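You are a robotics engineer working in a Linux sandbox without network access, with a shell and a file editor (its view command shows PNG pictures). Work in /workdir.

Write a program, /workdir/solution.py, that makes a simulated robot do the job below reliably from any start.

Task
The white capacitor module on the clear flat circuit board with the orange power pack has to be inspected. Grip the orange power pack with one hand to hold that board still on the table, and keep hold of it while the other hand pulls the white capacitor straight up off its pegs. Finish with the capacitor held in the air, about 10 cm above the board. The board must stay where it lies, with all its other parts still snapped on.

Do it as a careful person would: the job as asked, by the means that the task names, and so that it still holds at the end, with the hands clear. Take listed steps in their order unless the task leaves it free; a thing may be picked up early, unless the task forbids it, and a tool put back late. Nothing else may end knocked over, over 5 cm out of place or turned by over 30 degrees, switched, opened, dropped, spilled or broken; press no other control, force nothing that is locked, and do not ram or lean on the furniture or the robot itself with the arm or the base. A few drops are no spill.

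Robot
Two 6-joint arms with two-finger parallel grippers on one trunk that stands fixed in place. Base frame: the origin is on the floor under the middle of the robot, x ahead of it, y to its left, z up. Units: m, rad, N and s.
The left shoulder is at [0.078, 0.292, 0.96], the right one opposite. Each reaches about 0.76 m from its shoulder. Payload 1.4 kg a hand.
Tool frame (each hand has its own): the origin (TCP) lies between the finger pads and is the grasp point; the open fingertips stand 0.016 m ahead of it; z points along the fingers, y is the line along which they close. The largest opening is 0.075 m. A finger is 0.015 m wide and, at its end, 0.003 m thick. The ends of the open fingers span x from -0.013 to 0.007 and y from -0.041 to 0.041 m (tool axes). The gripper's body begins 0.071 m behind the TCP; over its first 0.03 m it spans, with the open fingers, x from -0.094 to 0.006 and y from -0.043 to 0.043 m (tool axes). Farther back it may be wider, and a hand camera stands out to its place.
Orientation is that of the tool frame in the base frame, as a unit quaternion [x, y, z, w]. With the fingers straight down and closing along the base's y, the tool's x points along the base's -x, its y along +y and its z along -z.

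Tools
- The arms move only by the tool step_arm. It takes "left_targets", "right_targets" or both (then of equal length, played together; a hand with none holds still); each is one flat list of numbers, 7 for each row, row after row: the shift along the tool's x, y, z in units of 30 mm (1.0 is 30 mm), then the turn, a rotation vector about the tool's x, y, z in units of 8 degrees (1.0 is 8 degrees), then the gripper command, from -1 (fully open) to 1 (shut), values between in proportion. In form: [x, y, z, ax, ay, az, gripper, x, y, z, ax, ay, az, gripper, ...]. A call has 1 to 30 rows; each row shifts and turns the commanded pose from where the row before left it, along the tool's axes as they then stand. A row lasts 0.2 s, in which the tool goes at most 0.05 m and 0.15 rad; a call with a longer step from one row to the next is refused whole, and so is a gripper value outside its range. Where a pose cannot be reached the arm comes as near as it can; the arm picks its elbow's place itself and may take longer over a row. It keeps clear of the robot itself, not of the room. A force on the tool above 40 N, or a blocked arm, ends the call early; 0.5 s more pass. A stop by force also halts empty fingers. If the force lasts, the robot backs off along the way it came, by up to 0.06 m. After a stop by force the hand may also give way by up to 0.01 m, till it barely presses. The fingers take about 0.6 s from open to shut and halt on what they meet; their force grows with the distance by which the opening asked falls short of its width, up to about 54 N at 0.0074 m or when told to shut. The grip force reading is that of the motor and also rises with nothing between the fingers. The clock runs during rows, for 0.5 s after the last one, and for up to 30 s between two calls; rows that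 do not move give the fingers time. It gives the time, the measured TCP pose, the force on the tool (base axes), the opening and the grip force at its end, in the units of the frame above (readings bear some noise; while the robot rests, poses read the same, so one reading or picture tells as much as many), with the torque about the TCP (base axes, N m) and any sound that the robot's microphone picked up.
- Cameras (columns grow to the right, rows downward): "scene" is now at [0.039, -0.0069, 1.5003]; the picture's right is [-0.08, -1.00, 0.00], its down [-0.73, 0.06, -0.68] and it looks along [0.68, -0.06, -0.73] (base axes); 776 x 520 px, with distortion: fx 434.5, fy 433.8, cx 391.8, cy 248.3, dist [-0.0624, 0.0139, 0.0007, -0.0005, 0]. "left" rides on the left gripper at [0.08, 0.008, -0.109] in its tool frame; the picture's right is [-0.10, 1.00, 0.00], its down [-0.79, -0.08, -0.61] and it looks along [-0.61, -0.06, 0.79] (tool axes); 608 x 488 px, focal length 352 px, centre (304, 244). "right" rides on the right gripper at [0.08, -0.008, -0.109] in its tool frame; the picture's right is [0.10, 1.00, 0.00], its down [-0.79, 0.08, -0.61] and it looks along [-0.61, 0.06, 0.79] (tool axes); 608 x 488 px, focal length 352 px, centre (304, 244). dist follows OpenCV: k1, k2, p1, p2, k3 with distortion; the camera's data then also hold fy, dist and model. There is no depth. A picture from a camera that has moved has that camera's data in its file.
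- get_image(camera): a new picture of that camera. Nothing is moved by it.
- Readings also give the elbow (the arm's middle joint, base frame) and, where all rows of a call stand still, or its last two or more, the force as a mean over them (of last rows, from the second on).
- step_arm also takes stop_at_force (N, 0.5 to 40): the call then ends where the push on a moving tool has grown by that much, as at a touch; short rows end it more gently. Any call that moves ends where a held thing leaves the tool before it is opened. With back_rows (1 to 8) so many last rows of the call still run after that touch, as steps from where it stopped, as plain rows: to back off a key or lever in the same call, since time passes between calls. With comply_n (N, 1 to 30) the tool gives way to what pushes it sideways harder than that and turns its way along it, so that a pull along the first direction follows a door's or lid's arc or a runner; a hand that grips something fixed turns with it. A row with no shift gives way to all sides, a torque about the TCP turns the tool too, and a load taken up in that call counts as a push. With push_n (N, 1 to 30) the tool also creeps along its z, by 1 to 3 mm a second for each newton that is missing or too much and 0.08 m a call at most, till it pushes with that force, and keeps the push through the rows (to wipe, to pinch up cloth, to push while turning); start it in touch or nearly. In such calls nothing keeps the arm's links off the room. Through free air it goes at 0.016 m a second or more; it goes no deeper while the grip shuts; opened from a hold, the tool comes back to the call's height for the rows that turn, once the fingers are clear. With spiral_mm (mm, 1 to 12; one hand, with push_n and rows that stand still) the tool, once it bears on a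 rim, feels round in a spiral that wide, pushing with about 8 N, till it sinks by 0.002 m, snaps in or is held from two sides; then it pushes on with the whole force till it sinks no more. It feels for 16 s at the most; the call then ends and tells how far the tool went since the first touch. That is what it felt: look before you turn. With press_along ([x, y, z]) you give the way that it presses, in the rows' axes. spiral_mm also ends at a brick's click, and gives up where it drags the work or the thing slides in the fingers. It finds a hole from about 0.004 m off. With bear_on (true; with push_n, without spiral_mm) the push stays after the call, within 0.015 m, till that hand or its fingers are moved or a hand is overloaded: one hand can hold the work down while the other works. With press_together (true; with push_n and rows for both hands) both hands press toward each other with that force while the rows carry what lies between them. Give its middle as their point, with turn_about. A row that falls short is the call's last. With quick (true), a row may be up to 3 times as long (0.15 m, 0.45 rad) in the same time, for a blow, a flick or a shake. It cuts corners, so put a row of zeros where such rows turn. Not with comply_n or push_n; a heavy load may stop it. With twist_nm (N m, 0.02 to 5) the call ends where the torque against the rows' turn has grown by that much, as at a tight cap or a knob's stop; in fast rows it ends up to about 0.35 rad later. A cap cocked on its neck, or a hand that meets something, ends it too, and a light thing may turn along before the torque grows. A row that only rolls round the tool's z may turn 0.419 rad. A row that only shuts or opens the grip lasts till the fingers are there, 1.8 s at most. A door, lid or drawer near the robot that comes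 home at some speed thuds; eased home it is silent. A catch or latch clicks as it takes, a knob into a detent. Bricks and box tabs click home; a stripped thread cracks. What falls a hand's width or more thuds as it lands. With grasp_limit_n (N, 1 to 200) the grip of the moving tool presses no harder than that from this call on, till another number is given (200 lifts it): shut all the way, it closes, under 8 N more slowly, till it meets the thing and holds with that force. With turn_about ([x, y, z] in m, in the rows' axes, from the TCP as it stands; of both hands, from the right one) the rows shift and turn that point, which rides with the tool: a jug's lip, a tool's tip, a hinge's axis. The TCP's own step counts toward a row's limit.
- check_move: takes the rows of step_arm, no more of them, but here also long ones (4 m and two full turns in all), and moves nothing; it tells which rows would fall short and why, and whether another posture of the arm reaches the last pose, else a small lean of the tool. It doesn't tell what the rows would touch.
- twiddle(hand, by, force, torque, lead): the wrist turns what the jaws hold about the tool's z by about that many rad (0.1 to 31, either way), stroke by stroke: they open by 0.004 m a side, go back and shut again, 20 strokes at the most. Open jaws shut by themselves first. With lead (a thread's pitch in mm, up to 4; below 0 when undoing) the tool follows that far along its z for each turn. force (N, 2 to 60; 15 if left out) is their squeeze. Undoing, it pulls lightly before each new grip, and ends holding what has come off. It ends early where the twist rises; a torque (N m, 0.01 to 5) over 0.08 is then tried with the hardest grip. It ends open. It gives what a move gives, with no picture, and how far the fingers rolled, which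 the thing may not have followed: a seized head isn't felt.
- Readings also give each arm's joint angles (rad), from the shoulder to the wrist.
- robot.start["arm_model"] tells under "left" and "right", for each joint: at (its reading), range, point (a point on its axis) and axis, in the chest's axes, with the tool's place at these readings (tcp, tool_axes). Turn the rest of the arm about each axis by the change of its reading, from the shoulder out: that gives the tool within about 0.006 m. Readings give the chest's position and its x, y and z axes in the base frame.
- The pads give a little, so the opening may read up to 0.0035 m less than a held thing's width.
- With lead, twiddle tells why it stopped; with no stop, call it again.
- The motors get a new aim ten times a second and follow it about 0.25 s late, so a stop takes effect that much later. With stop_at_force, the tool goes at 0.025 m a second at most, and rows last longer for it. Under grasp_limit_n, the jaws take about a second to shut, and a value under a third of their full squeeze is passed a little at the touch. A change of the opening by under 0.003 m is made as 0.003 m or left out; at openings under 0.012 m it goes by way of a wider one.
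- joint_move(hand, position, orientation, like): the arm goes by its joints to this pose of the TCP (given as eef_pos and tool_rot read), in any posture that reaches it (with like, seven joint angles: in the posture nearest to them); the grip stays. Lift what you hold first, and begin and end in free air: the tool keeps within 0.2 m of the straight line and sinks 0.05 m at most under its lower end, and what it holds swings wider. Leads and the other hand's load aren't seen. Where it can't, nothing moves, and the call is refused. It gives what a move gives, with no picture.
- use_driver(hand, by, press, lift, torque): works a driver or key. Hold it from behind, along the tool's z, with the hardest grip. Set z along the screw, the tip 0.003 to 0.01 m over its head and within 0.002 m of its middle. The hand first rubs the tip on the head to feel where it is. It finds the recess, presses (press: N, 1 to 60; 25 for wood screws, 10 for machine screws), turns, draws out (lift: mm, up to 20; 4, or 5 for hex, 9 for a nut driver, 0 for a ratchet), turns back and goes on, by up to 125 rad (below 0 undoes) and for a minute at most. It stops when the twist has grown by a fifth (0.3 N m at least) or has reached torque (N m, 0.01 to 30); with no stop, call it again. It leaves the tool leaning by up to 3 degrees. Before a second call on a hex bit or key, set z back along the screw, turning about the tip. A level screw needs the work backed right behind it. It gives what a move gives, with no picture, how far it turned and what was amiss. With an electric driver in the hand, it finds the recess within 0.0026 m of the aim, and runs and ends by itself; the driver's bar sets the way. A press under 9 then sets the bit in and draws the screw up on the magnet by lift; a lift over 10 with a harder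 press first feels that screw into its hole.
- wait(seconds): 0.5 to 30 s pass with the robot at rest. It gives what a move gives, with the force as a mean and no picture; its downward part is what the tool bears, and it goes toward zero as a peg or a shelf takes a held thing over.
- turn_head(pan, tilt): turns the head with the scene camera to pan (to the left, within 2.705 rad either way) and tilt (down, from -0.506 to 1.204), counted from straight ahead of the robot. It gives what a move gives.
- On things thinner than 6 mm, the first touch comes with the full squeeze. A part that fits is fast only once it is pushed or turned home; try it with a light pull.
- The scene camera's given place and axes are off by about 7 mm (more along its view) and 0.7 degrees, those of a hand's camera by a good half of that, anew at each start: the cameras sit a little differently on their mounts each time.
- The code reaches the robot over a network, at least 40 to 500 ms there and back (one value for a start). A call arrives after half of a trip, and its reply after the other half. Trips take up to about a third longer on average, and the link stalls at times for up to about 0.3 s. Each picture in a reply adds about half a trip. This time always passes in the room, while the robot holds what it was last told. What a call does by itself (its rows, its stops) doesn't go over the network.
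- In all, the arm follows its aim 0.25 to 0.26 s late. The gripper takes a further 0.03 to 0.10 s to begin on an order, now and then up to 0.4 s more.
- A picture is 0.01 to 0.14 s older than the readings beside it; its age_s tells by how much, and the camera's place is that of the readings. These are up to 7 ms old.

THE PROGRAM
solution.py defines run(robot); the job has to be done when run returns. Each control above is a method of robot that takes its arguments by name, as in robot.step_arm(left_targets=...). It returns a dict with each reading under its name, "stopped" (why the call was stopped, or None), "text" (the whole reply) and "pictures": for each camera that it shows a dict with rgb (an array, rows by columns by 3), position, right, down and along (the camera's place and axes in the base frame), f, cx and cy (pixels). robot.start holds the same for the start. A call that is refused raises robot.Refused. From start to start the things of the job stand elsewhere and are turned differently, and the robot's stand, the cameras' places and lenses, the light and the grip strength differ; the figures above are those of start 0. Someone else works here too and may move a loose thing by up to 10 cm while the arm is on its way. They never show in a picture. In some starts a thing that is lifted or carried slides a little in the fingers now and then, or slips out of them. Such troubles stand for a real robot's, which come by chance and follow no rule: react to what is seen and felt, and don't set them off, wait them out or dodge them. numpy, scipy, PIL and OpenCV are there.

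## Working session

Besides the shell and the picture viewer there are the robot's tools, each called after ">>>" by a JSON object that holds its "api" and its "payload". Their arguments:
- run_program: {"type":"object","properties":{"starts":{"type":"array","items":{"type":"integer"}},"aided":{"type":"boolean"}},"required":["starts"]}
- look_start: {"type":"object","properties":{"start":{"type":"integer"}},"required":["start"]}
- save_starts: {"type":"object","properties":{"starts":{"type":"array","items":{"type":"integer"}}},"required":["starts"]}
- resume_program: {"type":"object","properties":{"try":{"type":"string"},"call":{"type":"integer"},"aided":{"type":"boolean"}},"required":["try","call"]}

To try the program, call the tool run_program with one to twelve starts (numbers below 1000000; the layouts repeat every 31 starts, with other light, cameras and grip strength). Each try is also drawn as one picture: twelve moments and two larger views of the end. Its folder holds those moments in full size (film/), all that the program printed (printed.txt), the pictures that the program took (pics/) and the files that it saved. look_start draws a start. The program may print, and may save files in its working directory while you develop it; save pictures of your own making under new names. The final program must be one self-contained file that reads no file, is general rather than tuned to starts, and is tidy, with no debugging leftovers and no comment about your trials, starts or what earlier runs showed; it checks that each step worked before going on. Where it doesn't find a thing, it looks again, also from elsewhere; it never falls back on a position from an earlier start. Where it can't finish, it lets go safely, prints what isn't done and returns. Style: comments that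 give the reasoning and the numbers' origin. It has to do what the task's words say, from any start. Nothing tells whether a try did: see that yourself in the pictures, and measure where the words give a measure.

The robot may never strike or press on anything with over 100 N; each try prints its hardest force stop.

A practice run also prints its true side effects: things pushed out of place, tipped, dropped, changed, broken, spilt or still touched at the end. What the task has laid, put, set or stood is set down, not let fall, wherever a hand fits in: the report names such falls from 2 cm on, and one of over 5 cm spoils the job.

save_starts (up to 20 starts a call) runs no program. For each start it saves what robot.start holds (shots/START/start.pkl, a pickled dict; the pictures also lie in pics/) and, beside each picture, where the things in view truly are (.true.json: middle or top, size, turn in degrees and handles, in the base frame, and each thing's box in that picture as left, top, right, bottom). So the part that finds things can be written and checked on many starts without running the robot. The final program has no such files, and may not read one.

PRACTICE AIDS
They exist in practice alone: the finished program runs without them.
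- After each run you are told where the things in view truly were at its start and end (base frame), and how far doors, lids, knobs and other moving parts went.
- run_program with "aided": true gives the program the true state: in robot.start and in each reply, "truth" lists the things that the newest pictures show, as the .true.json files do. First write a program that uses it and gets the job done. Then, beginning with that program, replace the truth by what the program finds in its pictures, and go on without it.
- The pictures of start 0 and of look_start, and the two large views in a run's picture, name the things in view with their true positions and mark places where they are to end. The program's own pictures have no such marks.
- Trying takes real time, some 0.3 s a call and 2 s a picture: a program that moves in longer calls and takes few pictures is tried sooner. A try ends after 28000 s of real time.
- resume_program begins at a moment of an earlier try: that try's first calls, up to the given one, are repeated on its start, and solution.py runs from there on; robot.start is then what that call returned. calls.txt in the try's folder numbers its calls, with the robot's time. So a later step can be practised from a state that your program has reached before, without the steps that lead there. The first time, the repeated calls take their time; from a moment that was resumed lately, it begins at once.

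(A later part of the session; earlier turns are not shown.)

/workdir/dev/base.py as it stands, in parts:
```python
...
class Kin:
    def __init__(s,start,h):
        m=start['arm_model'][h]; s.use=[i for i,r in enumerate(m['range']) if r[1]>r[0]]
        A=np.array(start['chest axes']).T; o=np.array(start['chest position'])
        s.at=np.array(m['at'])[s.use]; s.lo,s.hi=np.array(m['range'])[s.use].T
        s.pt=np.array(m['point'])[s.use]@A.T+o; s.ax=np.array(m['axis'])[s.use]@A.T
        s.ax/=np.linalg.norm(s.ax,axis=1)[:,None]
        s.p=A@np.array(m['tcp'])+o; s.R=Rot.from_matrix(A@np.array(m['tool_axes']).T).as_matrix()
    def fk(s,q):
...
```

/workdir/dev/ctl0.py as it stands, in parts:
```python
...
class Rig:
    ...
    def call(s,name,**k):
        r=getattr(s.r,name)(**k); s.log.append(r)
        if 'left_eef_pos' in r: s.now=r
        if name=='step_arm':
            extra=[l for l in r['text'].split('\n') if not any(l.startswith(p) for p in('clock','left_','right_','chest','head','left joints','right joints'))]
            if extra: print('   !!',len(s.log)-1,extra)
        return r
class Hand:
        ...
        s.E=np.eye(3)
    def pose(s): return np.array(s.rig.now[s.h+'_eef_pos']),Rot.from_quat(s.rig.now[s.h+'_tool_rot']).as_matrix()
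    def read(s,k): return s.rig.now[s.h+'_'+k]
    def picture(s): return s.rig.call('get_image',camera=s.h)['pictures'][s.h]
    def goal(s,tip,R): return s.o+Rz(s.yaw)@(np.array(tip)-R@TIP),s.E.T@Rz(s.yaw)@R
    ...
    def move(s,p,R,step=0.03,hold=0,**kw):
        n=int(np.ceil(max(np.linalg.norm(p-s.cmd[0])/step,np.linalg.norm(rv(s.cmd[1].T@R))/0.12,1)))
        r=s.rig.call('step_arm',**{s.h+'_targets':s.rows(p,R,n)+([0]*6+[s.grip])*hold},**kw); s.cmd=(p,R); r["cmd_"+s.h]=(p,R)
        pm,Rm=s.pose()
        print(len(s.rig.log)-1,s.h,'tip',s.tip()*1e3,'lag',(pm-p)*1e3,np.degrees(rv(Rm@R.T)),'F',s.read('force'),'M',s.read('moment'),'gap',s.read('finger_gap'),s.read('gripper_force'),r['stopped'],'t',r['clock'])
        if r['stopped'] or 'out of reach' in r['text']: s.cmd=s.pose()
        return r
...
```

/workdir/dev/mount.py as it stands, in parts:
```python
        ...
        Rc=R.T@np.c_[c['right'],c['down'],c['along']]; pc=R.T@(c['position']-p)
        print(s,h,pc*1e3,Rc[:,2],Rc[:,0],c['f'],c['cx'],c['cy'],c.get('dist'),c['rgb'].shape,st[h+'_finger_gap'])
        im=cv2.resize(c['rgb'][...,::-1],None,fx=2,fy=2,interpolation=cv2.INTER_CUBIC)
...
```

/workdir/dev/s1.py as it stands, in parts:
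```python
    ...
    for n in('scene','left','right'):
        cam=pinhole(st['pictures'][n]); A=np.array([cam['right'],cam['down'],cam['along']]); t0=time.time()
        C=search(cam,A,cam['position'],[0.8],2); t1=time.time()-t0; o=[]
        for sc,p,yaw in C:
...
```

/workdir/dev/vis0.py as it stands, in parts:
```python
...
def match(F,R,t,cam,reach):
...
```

```bash
cd /workdir; cat > dev/sol.py <<'E'
"""Hold a circuit board by its power pack and pull the capacitor module off it.

The board is found by matching a drawing of it to the pictures: first in the head camera, then in
each hand's own camera. The arms' readings are some millimetres and degrees off, so each hand
steers by its own view of the board and uses its readings only for the short steps between looks.

Places on the board are (u, v, w) in metres: u and v along its rows of pegs from its middle, with
the capacitor towards +v and the power pack towards -u and -v, and w up from the table.
"""
import cv2
import numpy as np
from scipy.optimize import least_squares
from scipy.spatial.transform import Rotation


class GiveUp(Exception):
    """The job cannot be finished; the message says why."""


def turn(vector):
    """Rotation matrix of a rotation vector."""
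    return cv2.Rodrigues(np.asarray(vector, float))[0]


def turn_vector(matrix):
    return Rotation.from_matrix(matrix).as_rotvec()


def yawed(angle):
    return turn([0, 0, angle])


def leaning(degrees):
    """Tool axes in the board's frame: fingers down, closing along v, wrist leant towards -u."""
    return turn([0, np.pi - np.radians(degrees), 0])


# ---------------------------------------------------------------------------------------------
# What the board looks like. Sizes and colours are measured off pictures of the kit.

PITCH = 0.028                       # from peg to peg
SURFACE = 0.005                     # the board's top above the table
THICK = 0.0065                      # of a part; parts lie on the board (layer 1) or on others (2)
FOOT = {1: SURFACE, 2: 0.012}
PURPLE, ORANGE, GOLD = (95, 40, 88), (200, 120, 55), (215, 170, 100)
WHITE, STEEL, GREY = (205, 203, 195), (185, 185, 185), (135, 135, 142)
SAGE, SLATE, BLACK = (125, 135, 130), (50, 56, 56), (30, 28, 28)

# Colour, layer, first and last stud (in pitches), lower layer first so that the upper covers it.
CAPACITOR = (WHITE, 1, (-1, 3.5), (1, 3.5))
OTHER_PARTS = [
    (SLATE, 1, (-1, -0.5), (-1, 1.5)), (SLATE, 1, (2, -0.5), (2, 1.5)),
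    (SLATE, 1, (1, -3.5), (1, -1.5)), (SLATE, 1, (2, -3.5), (2, -1.5)),
    (ORANGE, 1, (0, -4.5), (2, -4.5)),
    (PURPLE, 1, (1, 2.5), (2, 2.5)), (PURPLE, 1, (0, 0.5), (1, 0.5)),
    (PURPLE, 1, (-2, -1.5), (0, -1.5)), (PURPLE, 1, (-2, -2.5), (-1, -2.5)),
    (PURPLE, 2, (1, 0.5), (1, 2.5)), (PURPLE, 2, (-1, -1.5), (-1, -0.5)),
    (PURPLE, 2, (2, -1.5), (2, -0.5)), (PURPLE, 2, (1, -3.5), (1, -2.5)),
    (PURPLE, 2, (2, -4.5), (2, -3.5)), (SAGE, 2, (-2, -4.5), (0, -4.5)),
]


def raised(outline, w):
    return np.c_[outline, np.full(len(outline), w)]


def box(u0, u1, v0, v1):
    return np.array([[u0, v0], [u1, v0], [u1, v1], [u0, v1]])


def disc(middle, radius, corners=12):
    angles = np.arange(corners) * 2 * np.pi / corners
    return middle + radius * np.c_[np.cos(angles), np.sin(angles)]


def axes_along(a, b):
    d = np.subtract(b, a) / np.linalg.norm(np.subtract(b, a))
    return np.array([d, [-d[1], d[0]]])


def bar(a, b, half, cut):
    """Outline of a strip that reaches `half` beyond the line from a to b, with cut corners."""
    end = np.array([[half - cut, -half], [half, cut - half], [half, half - cut], [half - cut, half]])
    end = end @ axes_along(a, b)
    return np.vstack([b + end, a - end])


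class Drawing:
    """Coloured faces in painting order, and the marks (studs, stripes) that are matched."""

    def __init__(self, parts):
        self.faces, self.marks = [], []
        top = SURFACE + THICK
        # The power pack: an L-shaped plate under the other parts, a tapered housing, a black plug.
        self.face(bar((-0.083, -0.126), (-0.056, -0.126), 0.0098, 0.004), top, ORANGE)
        self.face(bar((-0.056, -0.126), (-0.056, -0.098), 0.0098, 0.004), top, ORANGE)
        self.stud(np.array([-3, -4.5]) * PITCH, top)
        self.stud(np.array([-2, -3.5]) * PITCH, top)
        for part in parts:
            self.part(*part)
        self.solid(box(-0.092, -0.064, -0.1165, -0.0615), top,
                   box(-0.0895, -0.0675, -0.110, -0.065), 0.026, ORANGE, ORANGE)
        plug = np.array([-0.080, -0.077])
        self.solid(disc(plug, 0.0038), 0.027, disc(plug, 0.003), 0.054, BLACK, BLACK)
        self.marks = np.array(self.marks)
        self.corners = np.vstack([corners for corners, _ in self.faces])
        self.breaks = np.cumsum([len(corners) for corners, _ in self.faces])[:-1]

    def face(self, outline, w, colour):
        self.faces.append((raised(outline, w), colour))

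    def solid(self, foot, foot_w, top, top_w, side_colour, top_colour):
        low, high = raised(foot, foot_w), raised(top, top_w)
        for i in range(len(low)):
            self.faces.append((np.array([low[i - 1], low[i], high[i], high[i - 1]]), side_colour))
        self.faces.append((high, top_colour))

    def stud(self, middle, w):
        self.face(disc(middle, 0.0046), w + 0.0003, STEEL)
        self.solid(disc(middle, 0.002, 6), w, disc(middle, 0.002, 6), w + 0.003, STEEL, STEEL)
        self.marks.append([*middle, w])

    def part(self, colour, layer, first, last):
        a, b = np.array(first) * PITCH, np.array(last) * PITCH
        axes, w = axes_along(a, b), FOOT[layer] + THICK
        if colour == PURPLE:        # a link: a stud on every peg and three gold stripes between
            outline = bar(a, b, 0.0067, 0.0035)
            self.solid(outline, FOOT[layer], outline, w, PURPLE, PURPLE)
            studs = np.linspace(a, b, round(np.linalg.norm(b - a) / PITCH) + 1)
            for middle in (studs[1:] + studs[:-1]) / 2:
                self.marks.append([*middle, w])
                for x in (-0.0028, 0, 0.0028):
                    self.face(middle + box(x - 0.0006, x + 0.0006, -0.0042, 0.0042) @ axes, w, GOLD)
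        else:                       # a module: a pale rim, a line across near each end stud
            outline = bar(a, b, 0.011, 0.006)
            self.solid(outline, FOOT[layer], outline, w, GREY, WHITE)
            self.face(bar(a, b, 0.0098, 0.0053), w, colour)
            studs = [a, b]
            for x in (-0.0202, 0.0202):
                self.face((a + b) / 2 + box(x - 0.0004, x + 0.0004, -0.0075, 0.0075) @ axes, w,
                          BLACK if colour in (WHITE, ORANGE) else WHITE)
        for middle in studs:
            self.stud(middle, w)

    def render(self, R, t, camera):
        """The picture that the camera would take; R, t take the board's frame to the camera's."""
        height, width = camera["rgb"].shape[:2]
        image = np.full((2 * height, 2 * width, 3), GREY, np.uint8)     # double size: smooth edges
        pixels = np.clip(project(self.corners, R, t, camera) * 2 + 0.5, -8000, 8000)
        polygons = np.split(np.round(pixels * 16).astype(np.int32), self.breaks)
        for polygon, (_, colour) in zip(polygons, self.faces):
            if cv2.contourArea(polygon, True) < 0:                      # it faces the camera
                cv2.fillPoly(image, [polygon], colour, shift=4)
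        return cv2.resize(image, (width, height), interpolation=cv2.INTER_AREA)


WHOLE_BOARD = Drawing([CAPACITOR] + OTHER_PARTS)
BARE_BOARD = Drawing(OTHER_PARTS)


# ---------------------------------------------------------------------------------------------
# Finding the board in a picture

def project(points, R, t, camera):
    seen = points @ R.T + t
    return seen[:, :2] / np.maximum(seen[:, 2:], 1e-3) * camera["f"] + [camera["cx"], camera["cy"]]


def undistorted(camera):
    if "dist" not in camera:
        return camera
    f, cx, cy = camera["f"], camera["cx"], camera["cy"]
    lens = np.array([[f, 0, cx], [0, camera["fy"], cy], [0, 0, 1]])
    ideal = np.array([[f, 0, cx], [0, f, cy], [0, 0, 1]])
    return dict(camera, rgb=cv2.undistort(camera["rgb"], lens, np.array(camera["dist"]), None, ideal))


def features(rgb):
    """Two colour ratios and the brightness, as logarithms: light and colour cast only shift them."""
    log = np.log(cv2.GaussianBlur(rgb.astype(np.float32), (0, 0), 0.8) + 12)
    return np.dstack([log[..., 0] - log[..., 1], log[..., 2] - log[..., 1], 0.35 * log.mean(2)])


def peak_offset(before, peak, after):
    """Where a parabola through three samples has its top."""
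    return (before - after) / (2 * (before - 2 * peak + after) - 1e-9)


def match_marks(drawing, seen, R, t, camera, reach):
    """Seek each mark within `reach` pixels of where it is drawn.

    Returns rows of (u, v, w, column, row, likeness), and how many marks lie in the picture.
    """
    drawn = features(drawing.render(R, t, camera))
    height, width = seen.shape[:2]
    radius = 0.009 if reach < 8 else 0.016      # studs are all alike: a wide search needs context
    found, in_view = [], 0
    for mark, pixel in zip(drawing.marks, project(drawing.marks, R, t, camera)):
        depth = (R @ mark + t)[2]
        r = int(np.clip(camera["f"] * radius / max(depth, 1e-3), 6, 36))
        x, y = np.round(pixel).astype(int)
        if depth < 0.03 or not (r <= x < width - r and r <= y < height - r):
            continue
        in_view += 1
        x0, y0 = max(x - r - reach, 0), max(y - r - reach, 0)
        likeness = cv2.matchTemplate(seen[y0:y + r + reach + 1, x0:x + r + reach + 1],
                                     drawn[y - r:y + r + 1, x - r:x + r + 1], cv2.TM_CCOEFF_NORMED)
        _, best, _, (i, j) = cv2.minMaxLoc(likeness)
        if best > 0.5 and 0 < i < likeness.shape[1] - 1 and 0 < j < likeness.shape[0] - 1:
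            shift = [x0 + i + r - x + peak_offset(*likeness[j, i - 1:i + 2]),
                     y0 + j + r - y + peak_offset(*likeness[j - 1:j + 2, i])]
            found.append([*mark, *(pixel + shift), best])
    return np.array(found).reshape(-1, 6), in_view


def fit_board(drawing, camera, R, t, tilt_doubt):
    """Improve a guess of the board's pose in the camera's frame.

    `tilt_doubt` (rad) tells how far the guessed tilt may be off. Returns how many marks agree with
    the pose, their share of those in view, and the pose.
    """
    seen, guess = features(camera["rgb"]), R
    doubt = np.array([tilt_doubt, tilt_doubt, 0.1])
    pose = np.r_[0, 0, 0, t]
    # A first guess may be about half a pitch off; farther than that the next stud would match.
    first = int(np.clip(camera["f"] * 0.6 * PITCH / np.linalg.norm(t), 6, 30))
    for reach in (first, first // 2 + 1, min(first, 6), 3, 3):
        found, in_view = match_marks(drawing, seen, R, t, camera, reach)
        if len(found) < 5:
            return 0, 0.0, R, t

        def misfit(x, scale):
            off = project(found[:, :3], guess @ turn(x[:3]), x[3:], camera) - found[:, 3:5]
            return np.r_[(off * found[:, 5:] ** 2).ravel(), x[:3] / doubt * scale]

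        for scale in (max(reach / 3, 0.6), max(reach / 12, 0.4)):   # wrong matches fade out
            pose = least_squares(misfit, pose, args=(scale,), loss="cauchy", f_scale=scale,
                                 x_scale=[1, 1, 1, 0.2, 0.2, 0.2]).x
        R, t = guess @ turn(pose[:3]), pose[3:]
    off = np.linalg.norm(project(found[:, :3], R, t, camera) - found[:, 3:5], axis=1)
    agreeing = int((off < 1.2).sum())
    if R[:, 2] @ guess[:, 2] < np.cos(0.2):     # twice the tilt that the readings can be off by
        return 0, 0.0, R, t
    return agreeing, agreeing / in_view, R, t


CELL = 0.004                        # grid of the plan view: a link is 3 cells wide


def contrast(plan, valid):
    """A plan view's detail of the parts' size, without the table's shade and glare."""
    weight = np.dstack([valid.astype(np.float32)] * 3)

    def smooth(cells):
        return (cv2.GaussianBlur(plan * weight, (0, 0), cells)
                / (cv2.GaussianBlur(weight, (0, 0), cells) + 1e-3))

    return (smooth(0.9) - smooth(6)) * weight * np.float32([1, 1, 0.5])     # colour counts most


def plan_templates(size=80):
    """The board from straight above, every 6 degrees round; 80 cells cover all of its parts."""
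    far = 10.0
    camera = {"rgb": np.zeros((2 * size, 2 * size)), "f": 2 * far / CELL,
              "cx": size - 0.5, "cy": size - 0.5}
    templates = []
    for yaw in np.radians(np.arange(0, 360, 6)):
        image = WHOLE_BOARD.render(np.diag([1, -1, -1]) @ yawed(yaw), [0, 0, far], camera)
        plan = cv2.resize(features(image), (size, size), interpolation=cv2.INTER_AREA)
        plan = contrast(plan, np.ones((size, size)))
        templates.append((yaw, plan / np.linalg.norm(plan)))
    return templates


TEMPLATES = plan_templates()


def likely_places(camera, axes, position, table_heights, count=3):
    """The likeliest (origin, yaw) of the board in all that the arms can reach of the table."""
    seen = features(camera["rgb"])
    height, width = seen.shape[:2]
    xs, ys = 0.1 + np.arange(500) * CELL / 2, 0.7 - np.arange(700) * CELL / 2
    places = []
    for z in table_heights:
        grid = raised(np.stack(np.meshgrid(xs, ys), -1).reshape(-1, 2), z + FOOT[2])
        pixels = project(grid, axes.T, -axes.T @ position, camera)
        pixels = pixels.reshape(len(ys), len(xs), 2).astype(np.float32)
        valid = ((pixels > 0) & (pixels < [width - 1, height - 1])).all(2)
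        plan = cv2.remap(seen, pixels, None, cv2.INTER_LINEAR, borderMode=cv2.BORDER_REPLICATE)
        plan = cv2.resize(plan, None, fx=0.5, fy=0.5, interpolation=cv2.INTER_AREA)
        plan = contrast(plan, valid[::2, ::2])
        # Even out the contrast, or the black and white arms would outweigh the board.
        plan /= np.sqrt(cv2.GaussianBlur((plan ** 2).sum(2), (0, 0), 8) + 0.03 ** 2)[..., None]
        scores = np.array([cv2.matchTemplate(plan, t, cv2.TM_CCORR) for _, t in TEMPLATES])
        half = len(TEMPLATES[0][1]) // 2
        for _ in range(count):
            k, row, column = np.unravel_index(scores.argmax(), scores.shape)
            origin = np.array([xs[2 * (column + half)], ys[2 * (row + half)], z])
            places.append((scores[k, row, column], origin, TEMPLATES[k][0]))
            scores[:, max(row - 4, 0):row + 5, max(column - 4, 0):column + 5] = 0
    return [place[1:] for place in sorted(places, key=lambda place: -place[0])[:count]]


def locate_board(drawing, camera, axes, position, table_heights, guess=None, tilt_doubt=0.1):
    """The board's pose (R, t) in the frame of a camera with these axes and this place, or None.

    A guess (origin, yaw) is tried first; unless most marks bear it out, the table is searched.
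    """
    def fit(origin, yaw):
        count, share, R, t = fit_board(drawing, camera, axes.T @ yawed(yaw),
                                       axes.T @ (origin - position), tilt_doubt)
        strayed = np.linalg.norm(position + axes @ t - origin) > 0.07
        return (0, 0.0, R, t) if strayed else (count, share, R, t)

    fits = [fit(*guess)] if guess else []
    if not fits or fits[0][1] < 0.55:
        fits += [fit(*place) for place in likely_places(camera, axes, position, table_heights)]
    count, share, R, t = max(fits, key=lambda fit: fit[0])
    # Chance, or another board of the kit, makes a handful of marks agree; fingers and glare hide
    # up to half of the true ones.
    return (R, t) if count >= 9 and share >= 0.35 else None


def heading(R):
    """The yaw of a nearly level frame."""
    return np.arctan2(R[1, 0] - R[0, 1], R[0, 0] + R[1, 1])


# ---------------------------------------------------------------------------------------------
# The arms

# The corner of the fingertips on the camera's side, in the tool's frame. It is their lowest point
# when the hand leans, and it is this point that is steered.
TIP = np.array([0.0055, 0, 0.016])
WIDEST = 0.075


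def camera_place(grey, camera, axes, nominal, gap):
    """Where a hand's camera truly sits on its tool, told by the open fingertips; or None.

    The mount is off by up to 2 cm along the view, far more than the grips allow.
    """
    zoom, corners = 4, []

    def pixel(point, place):
        return project((point - place)[None], axes.T, 0, camera)[0]

    for side in (-1, 1):
        x0, y0 = (pixel(TIP + [0, side * gap / 2, 0], nominal) - [45, 35]).astype(int)
        window = cv2.GaussianBlur(grey, (0, 0), 0.7)[y0:y0 + 100, x0:x0 + 90]
        window = cv2.resize(window, None, fx=zoom, fy=zoom, interpolation=cv2.INTER_LINEAR)
        dark, light = np.percentile(window[-30 * zoom:], 15), np.median(window[10 * zoom:45 * zoom])
        if light < 1.8 * dark + 10:
            return None
        brush = cv2.getStructuringElement(cv2.MORPH_ELLIPSE, (3 * zoom + 1, 3 * zoom + 1))
        mask = cv2.morphologyEx(np.uint8(window < (dark + light) / 2), cv2.MORPH_OPEN, brush)
        labels = cv2.connectedComponents(mask)[1]
        # The finger is the dark shape that comes in from below.
        finger = labels == np.bincount(labels[-1], minlength=2)[1:].argmax() + 1
        top = finger.any(1).argmax()
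        if top == 0 or top + 13 * zoom > len(finger):
            return None
        rows = [np.flatnonzero(row) for row in finger[top + 8 * zoom:top + 13 * zoom]]
        if not 13 < np.mean([len(row) for row in rows]) / zoom < 20:    # merged with a dark part
            return None
        inner = np.mean([row[-1] + 1 if side < 0 else row[0] for row in rows])
        corners.append((side, x0 + inner / zoom - 0.5, y0 + top / zoom - 0.5))

    def misfit(place):
        # The top of the shape is the tip's corner; its inner edge, 10 pixels lower, is the tip's
        # end 5 mm farther along.
        return np.ravel([(pixel(TIP + [0, side * (gap / 2 + 0.001), 0], place)[1] - row,
                          pixel(TIP + [-0.005, side * gap / 2, 0], place)[0] - column)
                         for side, column, row in corners])

    fit = least_squares(misfit, nominal, x_scale=1e-3)
    return fit.x if np.abs(fit.fun).max() < 2 else None


class Kinematics:
    """An arm's joints, to tell how easily it reaches a pose."""

    def __init__(self, start, side):
        model = start["arm_model"][side]
        moving = [i for i, (low, high) in enumerate(model["range"]) if high > low]
        chest, origin = np.array(start["chest axes"]).T, np.array(start["chest position"])
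        self.rest = np.array(model["at"])[moving]
        self.low, self.high = np.array(model["range"])[moving].T
        self.points = np.array(model["point"])[moving] @ chest.T + origin
        self.axes = np.array(model["axis"])[moving] @ chest.T
        self.tcp, self.tool = chest @ model["tcp"] + origin, chest @ np.array(model["tool_axes"]).T

    def pose(self, angles):
        p, R = self.tcp, self.tool
        for point, axis, angle in list(zip(self.points, self.axes, angles - self.rest))[::-1]:
            M = turn(axis * angle)
            p, R = M @ (p - point) + point, M @ R
        return p, R

    def margin(self, p, R):
        """How far (rad) the joints stay from their ends at this pose; below 0 if out of reach."""
        def misfit(angles):
            q, S = self.pose(angles)
            return np.r_[q - p, 0.2 * turn_vector(S @ R.T)]

        first = np.clip(self.rest, self.low + 0.01, self.high - 0.01)
        fit = least_squares(misfit, first, bounds=(self.low, self.high), xtol=1e-5)
        miss = np.linalg.norm(fit.fun)
        return -miss if miss > 0.001 else min((fit.x - self.low).min(), (self.high - fit.x).min())


class Link:
    """The robot and its latest readings."""

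    def __init__(self, robot):
        self.robot, self.now = robot, robot.start

    def call(self, name, **arguments):
        reply = getattr(self.robot, name)(**arguments)
        if "left_eef_pos" in reply:
            self.now = reply
        return reply

    def picture(self, camera):
        return undistorted(self.call("get_image", camera=camera)["pictures"][camera])

    def move(self, goals, step=0.03, rest=0, **options):
        """Send hands ({hand: pose}) straight to these poses, `step` a row, then rest some rows.

        Returns whether the move ran to its end.
        """
        count = max(hand.rows_needed(*goal, step) for hand, goal in goals.items())
        count = min(count, 30 - rest)
        rows = {hand.side + "_targets": hand.rows(*goal, count) + [0, 0, 0, 0, 0, 0, hand.grip] * rest
                for hand, goal in goals.items()}
        reply = self.call("step_arm", **rows, **options)
        done = not reply["stopped"] and "out of reach" not in reply["text"]
        for hand, goal in goals.items():
            hand.command = goal if done else hand.pose()
        return done


class Hand:
    """One hand, with its own idea of where the board lies in terms of its readings."""

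    def __init__(self, link, side):
        self.link, self.side = link, side
        self.arm = Kinematics(link.robot.start, side)
        self.command, self.grip = self.pose(), -1.0
        self.origin, self.yaw = None, None      # the board's
        self.sag = np.eye(3)                    # turns the tool's axes as read into the true ones
        self.lean = None
        camera = link.now["pictures"].get(side) or link.picture(side)
        p, R = self.pose()
        self.camera_axes = R.T @ np.c_[camera["right"], camera["down"], camera["along"]]
        self.camera_place = R.T @ (camera["position"] - p)
        self.calibrated = False
        self.brightest = camera["rgb"].mean(2).astype(np.float32)

    def pose(self):
        now = self.link.now
        return (np.array(now[self.side + "_eef_pos"]),
                Rotation.from_quat(now[self.side + "_tool_rot"]).as_matrix())

    def gap(self):
        return self.link.now[self.side + "_finger_gap"]

    def tip(self):
        """Where the fingertips are on the board."""
        p, R = self.pose()
        return yawed(self.yaw).T @ (p - self.origin + self.sag @ R @ TIP)

    def goal(self, tip, lean=None):
        """The readings that put the fingertips at this place on the board."""
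        R = yawed(self.yaw) @ leaning(lean or self.lean)
        return self.origin + yawed(self.yaw) @ tip - R @ TIP, self.sag.T @ R

    def plan_lean(self, tips):
        """Lean the hand as little as lets it reach these places with room in every joint.

        Near full stretch the soft arm sags and jumps by centimetres. Beyond 40 degrees the camera
        would come down on the table's things.
        """
        margins = {}
        for lean in range(14, 41, 2):
            margins[lean] = min(self.arm.margin(*self.goal(tip, lean)) for tip in tips)
            if margins[lean] > 0.4:
                break
        self.lean = max(margins, key=margins.get)
        if margins[self.lean] < -0.02:          # more than the board's place can be in doubt
            raise GiveUp(f"the board lies beyond the {self.side} arm's reach")

    def rows_needed(self, p, R, step):
        p0, R0 = self.command
        angle = np.linalg.norm(turn_vector(R0.T @ R))
        return int(np.ceil(max(np.linalg.norm(p - p0) / step, angle / 0.12, 1)))   # 0.15 allowed

    def rows(self, p, R, count):
        p0, R0 = self.command
        twist, rows = turn_vector(R0.T @ R) / count, []
        for _ in range(count):
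            rows += [*(R0.T @ (p - p0) / count / 0.03), *(np.degrees(twist) / 8), self.grip]
            R0 = R0 @ turn(twist)
        return [float(number) for number in rows]

    def move(self, goal, **options):
        return self.link.move({self: goal}, **options)

    def shift(self, rise, **options):
        return self.move((self.command[0] + [0, 0, rise], self.command[1]), **options)

    def settle(self, tip, tolerance, step=0.01, tries=6):
        """Bring the fingertips within `tolerance` (along u, v, w) of a place on the board.

        Friction holds the joints short of their command, so the command is moved on by what is
        still missing; by less of it in later tries, since a joint that breaks loose overshoots.
        """
        p, R = self.goal(tip)
        for gain in [1, 1] + [0.7] * (tries - 2):
            if (np.abs(self.tip() - tip) < tolerance).all():
                return True
            at, axes = self.pose()
            missing, twist = p - at, turn(gain * turn_vector(R @ axes.T))
            near = np.linalg.norm(missing) < 0.008
            if not self.move((self.command[0] + gain * missing, twist @ self.command[1]),
                             step=0.002 if near else step):
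                return False
        return bool((np.abs(self.tip() - tip) < tolerance).all())

    def open(self, gap):
        self.grip = 1 - 2 * gap / WIDEST
        self.move(self.command, rest=2)

    def squeeze(self, *forces):
        """Shut with each force in turn. Weak fingers centre the soft arm without shoving."""
        self.grip = 1.0
        for i, force in enumerate(forces):
            self.move(self.command, rest=3 if i else 8, grasp_limit_n=force)

    def look(self, drawing=WHOLE_BOARD, tilt_doubt=0.1):
        """Take the board's place from a new picture; False if the board isn't in it."""
        camera = self.link.picture(self.side)
        if not self.calibrated and self.gap() > WIDEST - 0.001:
            # The fingers stay put in the picture while the background moves, so the brightest
            # value of each pixel so far shows them dark on a clean ground.
            self.brightest = np.maximum(self.brightest, camera["rgb"].mean(2).astype(np.float32))
            place = camera_place(self.brightest, camera, self.camera_axes, self.camera_place,
                                 self.gap())
            if place is not None:
                self.camera_place, self.calibrated = place, True
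        p, read = self.pose()
        true = self.sag @ read
        found = locate_board(drawing, camera, true @ self.camera_axes, p + true @ self.camera_place,
                             [self.origin[2]], (self.origin, self.yaw), tilt_doubt)
        if found is None:
            return False
        R, t = found
        tool = R.T @ self.camera_axes.T                     # the tool's axes and place on the board
        tcp = -R.T @ t - tool @ self.camera_place
        # The board lies level, so whatever tilt it seems to have is the arm's error.
        self.yaw = heading(read @ tool.T)
        self.origin = p - yawed(self.yaw) @ tcp
        self.sag = yawed(self.yaw) @ tool @ read.T
        return True


# ---------------------------------------------------------------------------------------------
# The job

# The pack is taken by its end walls, 3 mm above its plate and on its near half: the fingers then
# pass outside the plug and lead and short of the switch module.
PACK = np.array([-0.083, -0.089, 0.0145])
PACK_OPENING = 0.064                # housing 0.055 long; any wider and a finger meets its stud
PACK_GAP = (0.047, 0.059)           # what the tapered housing reads between the fingers
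# The capacitor is taken across its middle, between its two snaps, with the tips on the board.
CAP = np.array([-0.004, 0.098, SURFACE + 0.0005])
CAP_OPENING = 0.036                 # module 0.022 wide; the next pegs stand 0.028 from its middle
CAP_GAP = (0.017, 0.026)
LIFT = 0.10
HOVER = np.array([-0.015, 0, 0.085])    # above the lead's arch (0.063), and a wide view


def above(place, height):
    return np.array([place[0], place[1], height])


class Job:
    def __init__(self, robot):
        self.link = Link(robot)
        self.holder, self.puller = Hand(self.link, "right"), Hand(self.link, "left")
        self.hands = (self.holder, self.puller)

    def find_board(self):
        """Find the board with the head camera; if need be look again from other sides."""
        views = [None, (0, 0.9), (0.5, 0.9), (-0.5, 0.9), (0, 0.6), (0, 1.15)]
        for view in views:
            if view:
                self.link.call("turn_head", pan=view[0], tilt=view[1])
            camera = self.link.picture("scene")
            axes = np.c_[camera["right"], camera["down"], camera["along"]]
            # Any table that the arms can work on; the fit then tells its height by the board's size.
            found = locate_board(WHOLE_BOARD, camera, axes, camera["position"],
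                                 np.arange(0.68, 0.93, 0.04), tilt_doubt=0.03)
            if found:
                for hand in self.hands:
                    hand.origin = camera["position"] + axes @ found[1]
                    hand.yaw = heading(axes @ found[0])
                return
        raise GiveUp("the board with the orange power pack is nowhere to be seen")

    def hover(self):
        """Bring both hands over their parts, following the board if it has been moved."""
        for _ in range(5):
            self.holder.plan_lean([PACK, PACK + HOVER])
            self.puller.plan_lean([CAP, CAP + [0, 0, LIFT]])
            self.link.move({self.holder: self.holder.goal(PACK + HOVER),
                            self.puller: self.puller.goal(CAP + HOVER)})
            seeing = [hand for hand in self.hands if hand.look()]
            if not seeing:
                self.find_board()
                continue
            for hand in self.hands:
                if hand not in seeing:
                    hand.origin, hand.yaw = seeing[0].origin, seeing[0].yaw
            off = np.linalg.norm((self.holder.tip() - PACK - HOVER)[:2])
            if len(seeing) == 2 and off < 0.025 and all(hand.calibrated for hand in self.hands):
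                self.holder.plan_lean([PACK, PACK + HOVER / 2])
                self.puller.plan_lean([CAP, CAP + [0, 0, LIFT]])
                return
        raise GiveUp("the hands' cameras get no steady view of the board")

    def descend(self, hand, place, opening):
        """Lower the open fingers round a part, looking twice on the way."""
        hand.move(hand.goal(above(place, 0.05)), step=0.012)
        for height, slack in ((0.05, 0.006), (0.028, 0.003)):
            hand.settle(above(place, height), [2 * slack, slack, 2 * slack], tries=3)
            before = hand.tip()
            if not hand.look(tilt_doubt=0.01) or np.linalg.norm(hand.tip() - before) > 0.012:
                return False
            if hand.gap() > opening + 0.003:
                hand.open(opening)
        return hand.settle(place, [0.003, 0.0012, 0.002], step=0.005, tries=8)

    def back_off(self, hand, opening):
        """Open a little, rise clear of the parts, and open wide."""
        if hand.grip > 0:
            hand.open(opening)
        hand.move(hand.goal(above(hand.tip(), max(hand.tip()[2], 0.11))), step=0.01)

    def hold_pack(self):
        for _ in range(4):
            self.hover()
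            if self.descend(self.holder, PACK, PACK_OPENING):
                # A hard squeeze on the tapered housing would lever the pack off its snaps.
                self.holder.squeeze(5, 12)
                if PACK_GAP[0] < self.holder.gap() < PACK_GAP[1]:
                    self.holder.shift(-0.010, step=0.002)
                    return
            self.back_off(self.holder, PACK_OPENING)
        raise GiveUp("the power pack could not be gripped")

    def grip_capacitor(self):
        hand = self.puller
        for _ in range(3):
            if hand.look() and self.descend(hand, CAP, CAP_OPENING):
                hand.squeeze(6, 20, 200)
                if CAP_GAP[0] < hand.gap() < CAP_GAP[1]:
                    return
            self.back_off(hand, CAP_OPENING)
        raise GiveUp("the capacitor could not be gripped")

    def lift(self):
        hand = self.puller
        start = hand.tip()
        hand.shift(0.027, step=0.003)
        hand.look(BARE_BOARD, 0.01)
        hand.settle(start + [0, 0, LIFT], [0.006, 0.006, 0.004])
        hand.look(BARE_BOARD, 0.01)
        hand.settle(start + [0, 0, LIFT], [0.006, 0.006, 0.004])

    def release_pack(self):
        self.holder.shift(0.010, step=0.002)
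        self.back_off(self.holder, PACK_OPENING)


def run(robot):
    job = Job(robot)
    try:
        job.find_board()
        job.hold_pack()
        job.grip_capacitor()
        job.lift()
        job.release_pack()
    except GiveUp as reason:
        print("Not done:", reason)
E
cat > dev/hook.py <<'E'

# ---- development hook ----
import pickle as _pk, traceback as _tb, time as _tm
np.set_printoptions(precision=1, suppress=True, linewidth=220)
_LOG=[]; _call=Link.call; _move=Link.move; _look=Hand.look; _fit=fit_board; _run=run; _plan=Hand.plan_lean; _fits=[]
def _c(self,name,**k):
    r=_call(self,name,**k); _LOG.append(dict(r,name=name,args=k))
    if name=='step_arm':
        extra=[l for l in r['text'].split('\n') if not any(l.startswith(p) for p in('clock','left_','right_','chest','head','left joints','right joints'))]
        if extra: print('   !!',len(_LOG)-1,extra)
    return r
def _m(self,goals,**k):
    d=_move(self,goals,**k); r=self.now
    for h in goals:
        _LOG[-1]['cmd_'+h.side]=h.command
        print(len(_LOG)-1,h.side[0].upper(),'tip',h.tip()*1e3 if h.origin is not None else '','lag',(h.pose()[0]-h.command[0])*1e3,'F',np.array(r[h.side+'_force']),'gap',round(h.gap()*1e3,1),r[h.side+'_gripper_force'],'' if d else 'STOP','t',r['clock'])
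    if 'truth' in r and _TRUTH: print('      ',[(t['name'][:5],t['centre'],t['yaw'],t['tilt']) for t in sorted(r['truth'],key=lambda t:t['name']) if t['name'] in('circuit board','capacitor module','power pack')])
    return d
_TRUTH=True
def _f(*a,**k):
    r=_fit(*a,**k); _fits.append((r[0],round(r[1],2))); return r
def _l(self,*a,**k):
    _fits.clear(); ok=_look(self,*a,**k)
    _LOG[-1]['state']=dict(origin=self.origin,yaw=self.yaw,sag=self.sag,place=self.camera_place,axes=self.camera_axes,ok=ok)
    print('  ',len(_LOG)-1,self.side[0].upper(),'look',ok,_fits,'cal',self.calibrated,'tip',self.tip()*1e3,'o',self.origin*1e3,'yaw',round(np.degrees(self.yaw),1),'sag',np.degrees(turn_vector(self.sag)))
    return ok
def _p(self,*a,**k):
    _plan(self,*a,**k); print('   lean',self.side,self.lean)
Link.call=_c; Link.move=_m; Hand.look=_l; fit_board=_f; Hand.plan_lean=_p
def run(robot):
    _LOG.append(dict(robot.start))
    try: _run(robot)
    finally:
        for r in _LOG:
            if 'pictures' in r: r['pictures']={k:dict(c,rgb=cv2.imencode('.png',c['rgb'])[1]) for k,c in r['pictures'].items()}
        _pk.dump(_LOG,open('log.pkl','wb'))
E
cat > dev/t4.py <<'E'
import sys,time,glob,json,pickle; sys.path.insert(0,'dev')
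t0=time.time()
from sol import *
print('import',time.time()-t0)
np.set_printoptions(precision=1, suppress=True, linewidth=200)
class Fake:
    def __init__(s,st): s.start=st
    def get_image(s,camera): return s.start
for s in map(int,sys.argv[1:]):
    st=pickle.load(open(f'shots/{s}/start.pkl','rb'))
    tr=[t for t in json.load(open(glob.glob(f'shots/{s}/pics/*scene*.true.json')[0]))['things'] if t['name']=='circuit board'][0]
    j=Job(Fake(st)); t0=time.time(); j.find_board(); t1=time.time()
    j.holder.plan_lean([PACK, PACK + HOVER]); j.puller.plan_lean([CAP, CAP + [0, 0, LIFT]])
    print(s,tr['centre'],(j.holder.origin-np.r_[tr['centre'][:2],.8])*1e3,round(np.degrees(j.holder.yaw),1),j.holder.lean,j.puller.lean,round(t1-t0,1),round(time.time()-t1,1))
E
python3 dev/t4.py $(seq 0 30)
```

```text
import 0.6255393028259277
0 [0.54, 0.05, 0.804] [2.5 7.  2.3] 19.8 16 18 3.6 0.1
1 [0.54, 0.1, 0.804] [ 8.7 -6.8  3.7] 19.9 20 18 3.1 0.1
2 [0.54, 0.05, 0.804] [  2.3   8.  -10.4] 20.6 16 16 3.0 0.1
3 [0.54, 0.05, 0.804] [ -6.5  -0.8 -15.8] 20.2 14 16 3.2 0.0
4 [0.54, 0.0, 0.804] [ 19.7  -5.1 -12.4] 20.2 14 24 3.4 0.1
5 [0.54, 0.1, 0.804] [ 0.2 -5.6 -9.1] 20.4 18 14 3.4 0.1
6 [0.54, 0.05, 0.804] [-15.1   2.   -7.4] 20.4 14 16 3.3 0.0
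7 [0.59, 0.05, 0.804] [ 3.3 -0.2  7.2] 20.8 22 26 3.1 0.3
8 [0.54, 0.05, 0.804] [ 2.1  7.2 15.4] 20.8 18 20 3.4 0.1
9 [0.54, 0.1, 0.804] [ 8.3 -7.6  2.7] 19.8 20 18 3.7 0.1
10 [0.54, 0.05, 0.804] [ 0.2 25.9 -3.5] 20.9 18 16 3.5 0.1
11 [0.54, 0.1, 0.804] [14.2 -8.9 -6. ] 20.2 20 16 3.2 0.1
12 [0.54, 0.0, 0.804] [-8.2 12.3 -5.8] 20.6 14 20 3.0 0.1
13 [0.54, 0.0, 0.804] [-6.3  8.5 13.1] 21.3 14 24 3.2 0.1
14 [0.54, 0.0, 0.804] [7.9 9.2 2.9] 20.9 16 24 3.5 0.1
15 [0.54, 0.0, 0.804] [-3.4 -5.   5.1] 20.3 14 24 3.6 0.1
16 [0.54, 0.05, 0.804] [4.9 2.2 6.8] 20.4 18 20 3.4 0.1
17 [0.54, 0.05, 0.804] [ 3.1 -5.5 13.7] 19.9 18 22 3.0 0.1
18 [0.54, 0.05, 0.804] [ 0.5 -3.2 -6.1] 20.7 16 18 3.2 0.1
19 [0.54, 0.1, 0.804] [18.7 -8.1 -8.4] 19.9 20 16 3.5 0.1
20 [0.59, 0.1, 0.804] [ 7.7 14.7 -4. ] 20.3 26 22 3.6 0.3
21 [0.59, 0.05, 0.804] [ 2.8 -1.9 -1.5] 20.4 22 26 3.5 0.3
22 [0.59, 0.05, 0.804] [15.9  7.4 12.3] 20.2 24 28 3.3 0.3
23 [0.54, 0.05, 0.804] [1.1 8.5 1.9] 20.0 16 18 3.0 0.1
24 [0.54, 0.05, 0.804] [  6.7   1.9 -10.6] 20.2 16 18 3.4 0.1
25 [0.54, 0.0, 0.804] [-3.2  3.6  8.5] 20.3 14 24 3.7 0.1
26 [0.59, 0.05, 0.804] [-2.2  5.4  5.8] 20.6 22 24 3.7 0.3
27 [0.54, 0.1, 0.804] [ 1.2 -3.  12. ] 19.0 20 18 3.6 0.1
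28 [0.54, 0.05, 0.804] [-0.8  9.4 -4.7] 21.4 16 16 3.1 0.1
29 [0.54, 0.05, 0.804] [ 6.4 -6.6 -9.9] 20.3 16 18 3.1 0.1
30 [0.54, 0.0, 0.804] [  1.   -1.1 -14.8] 20.3 14 20 3.2 0.1
```

```bash
cd /workdir; cat dev/sol.py dev/hook.py > solution.py
```

```text
(no output)
```

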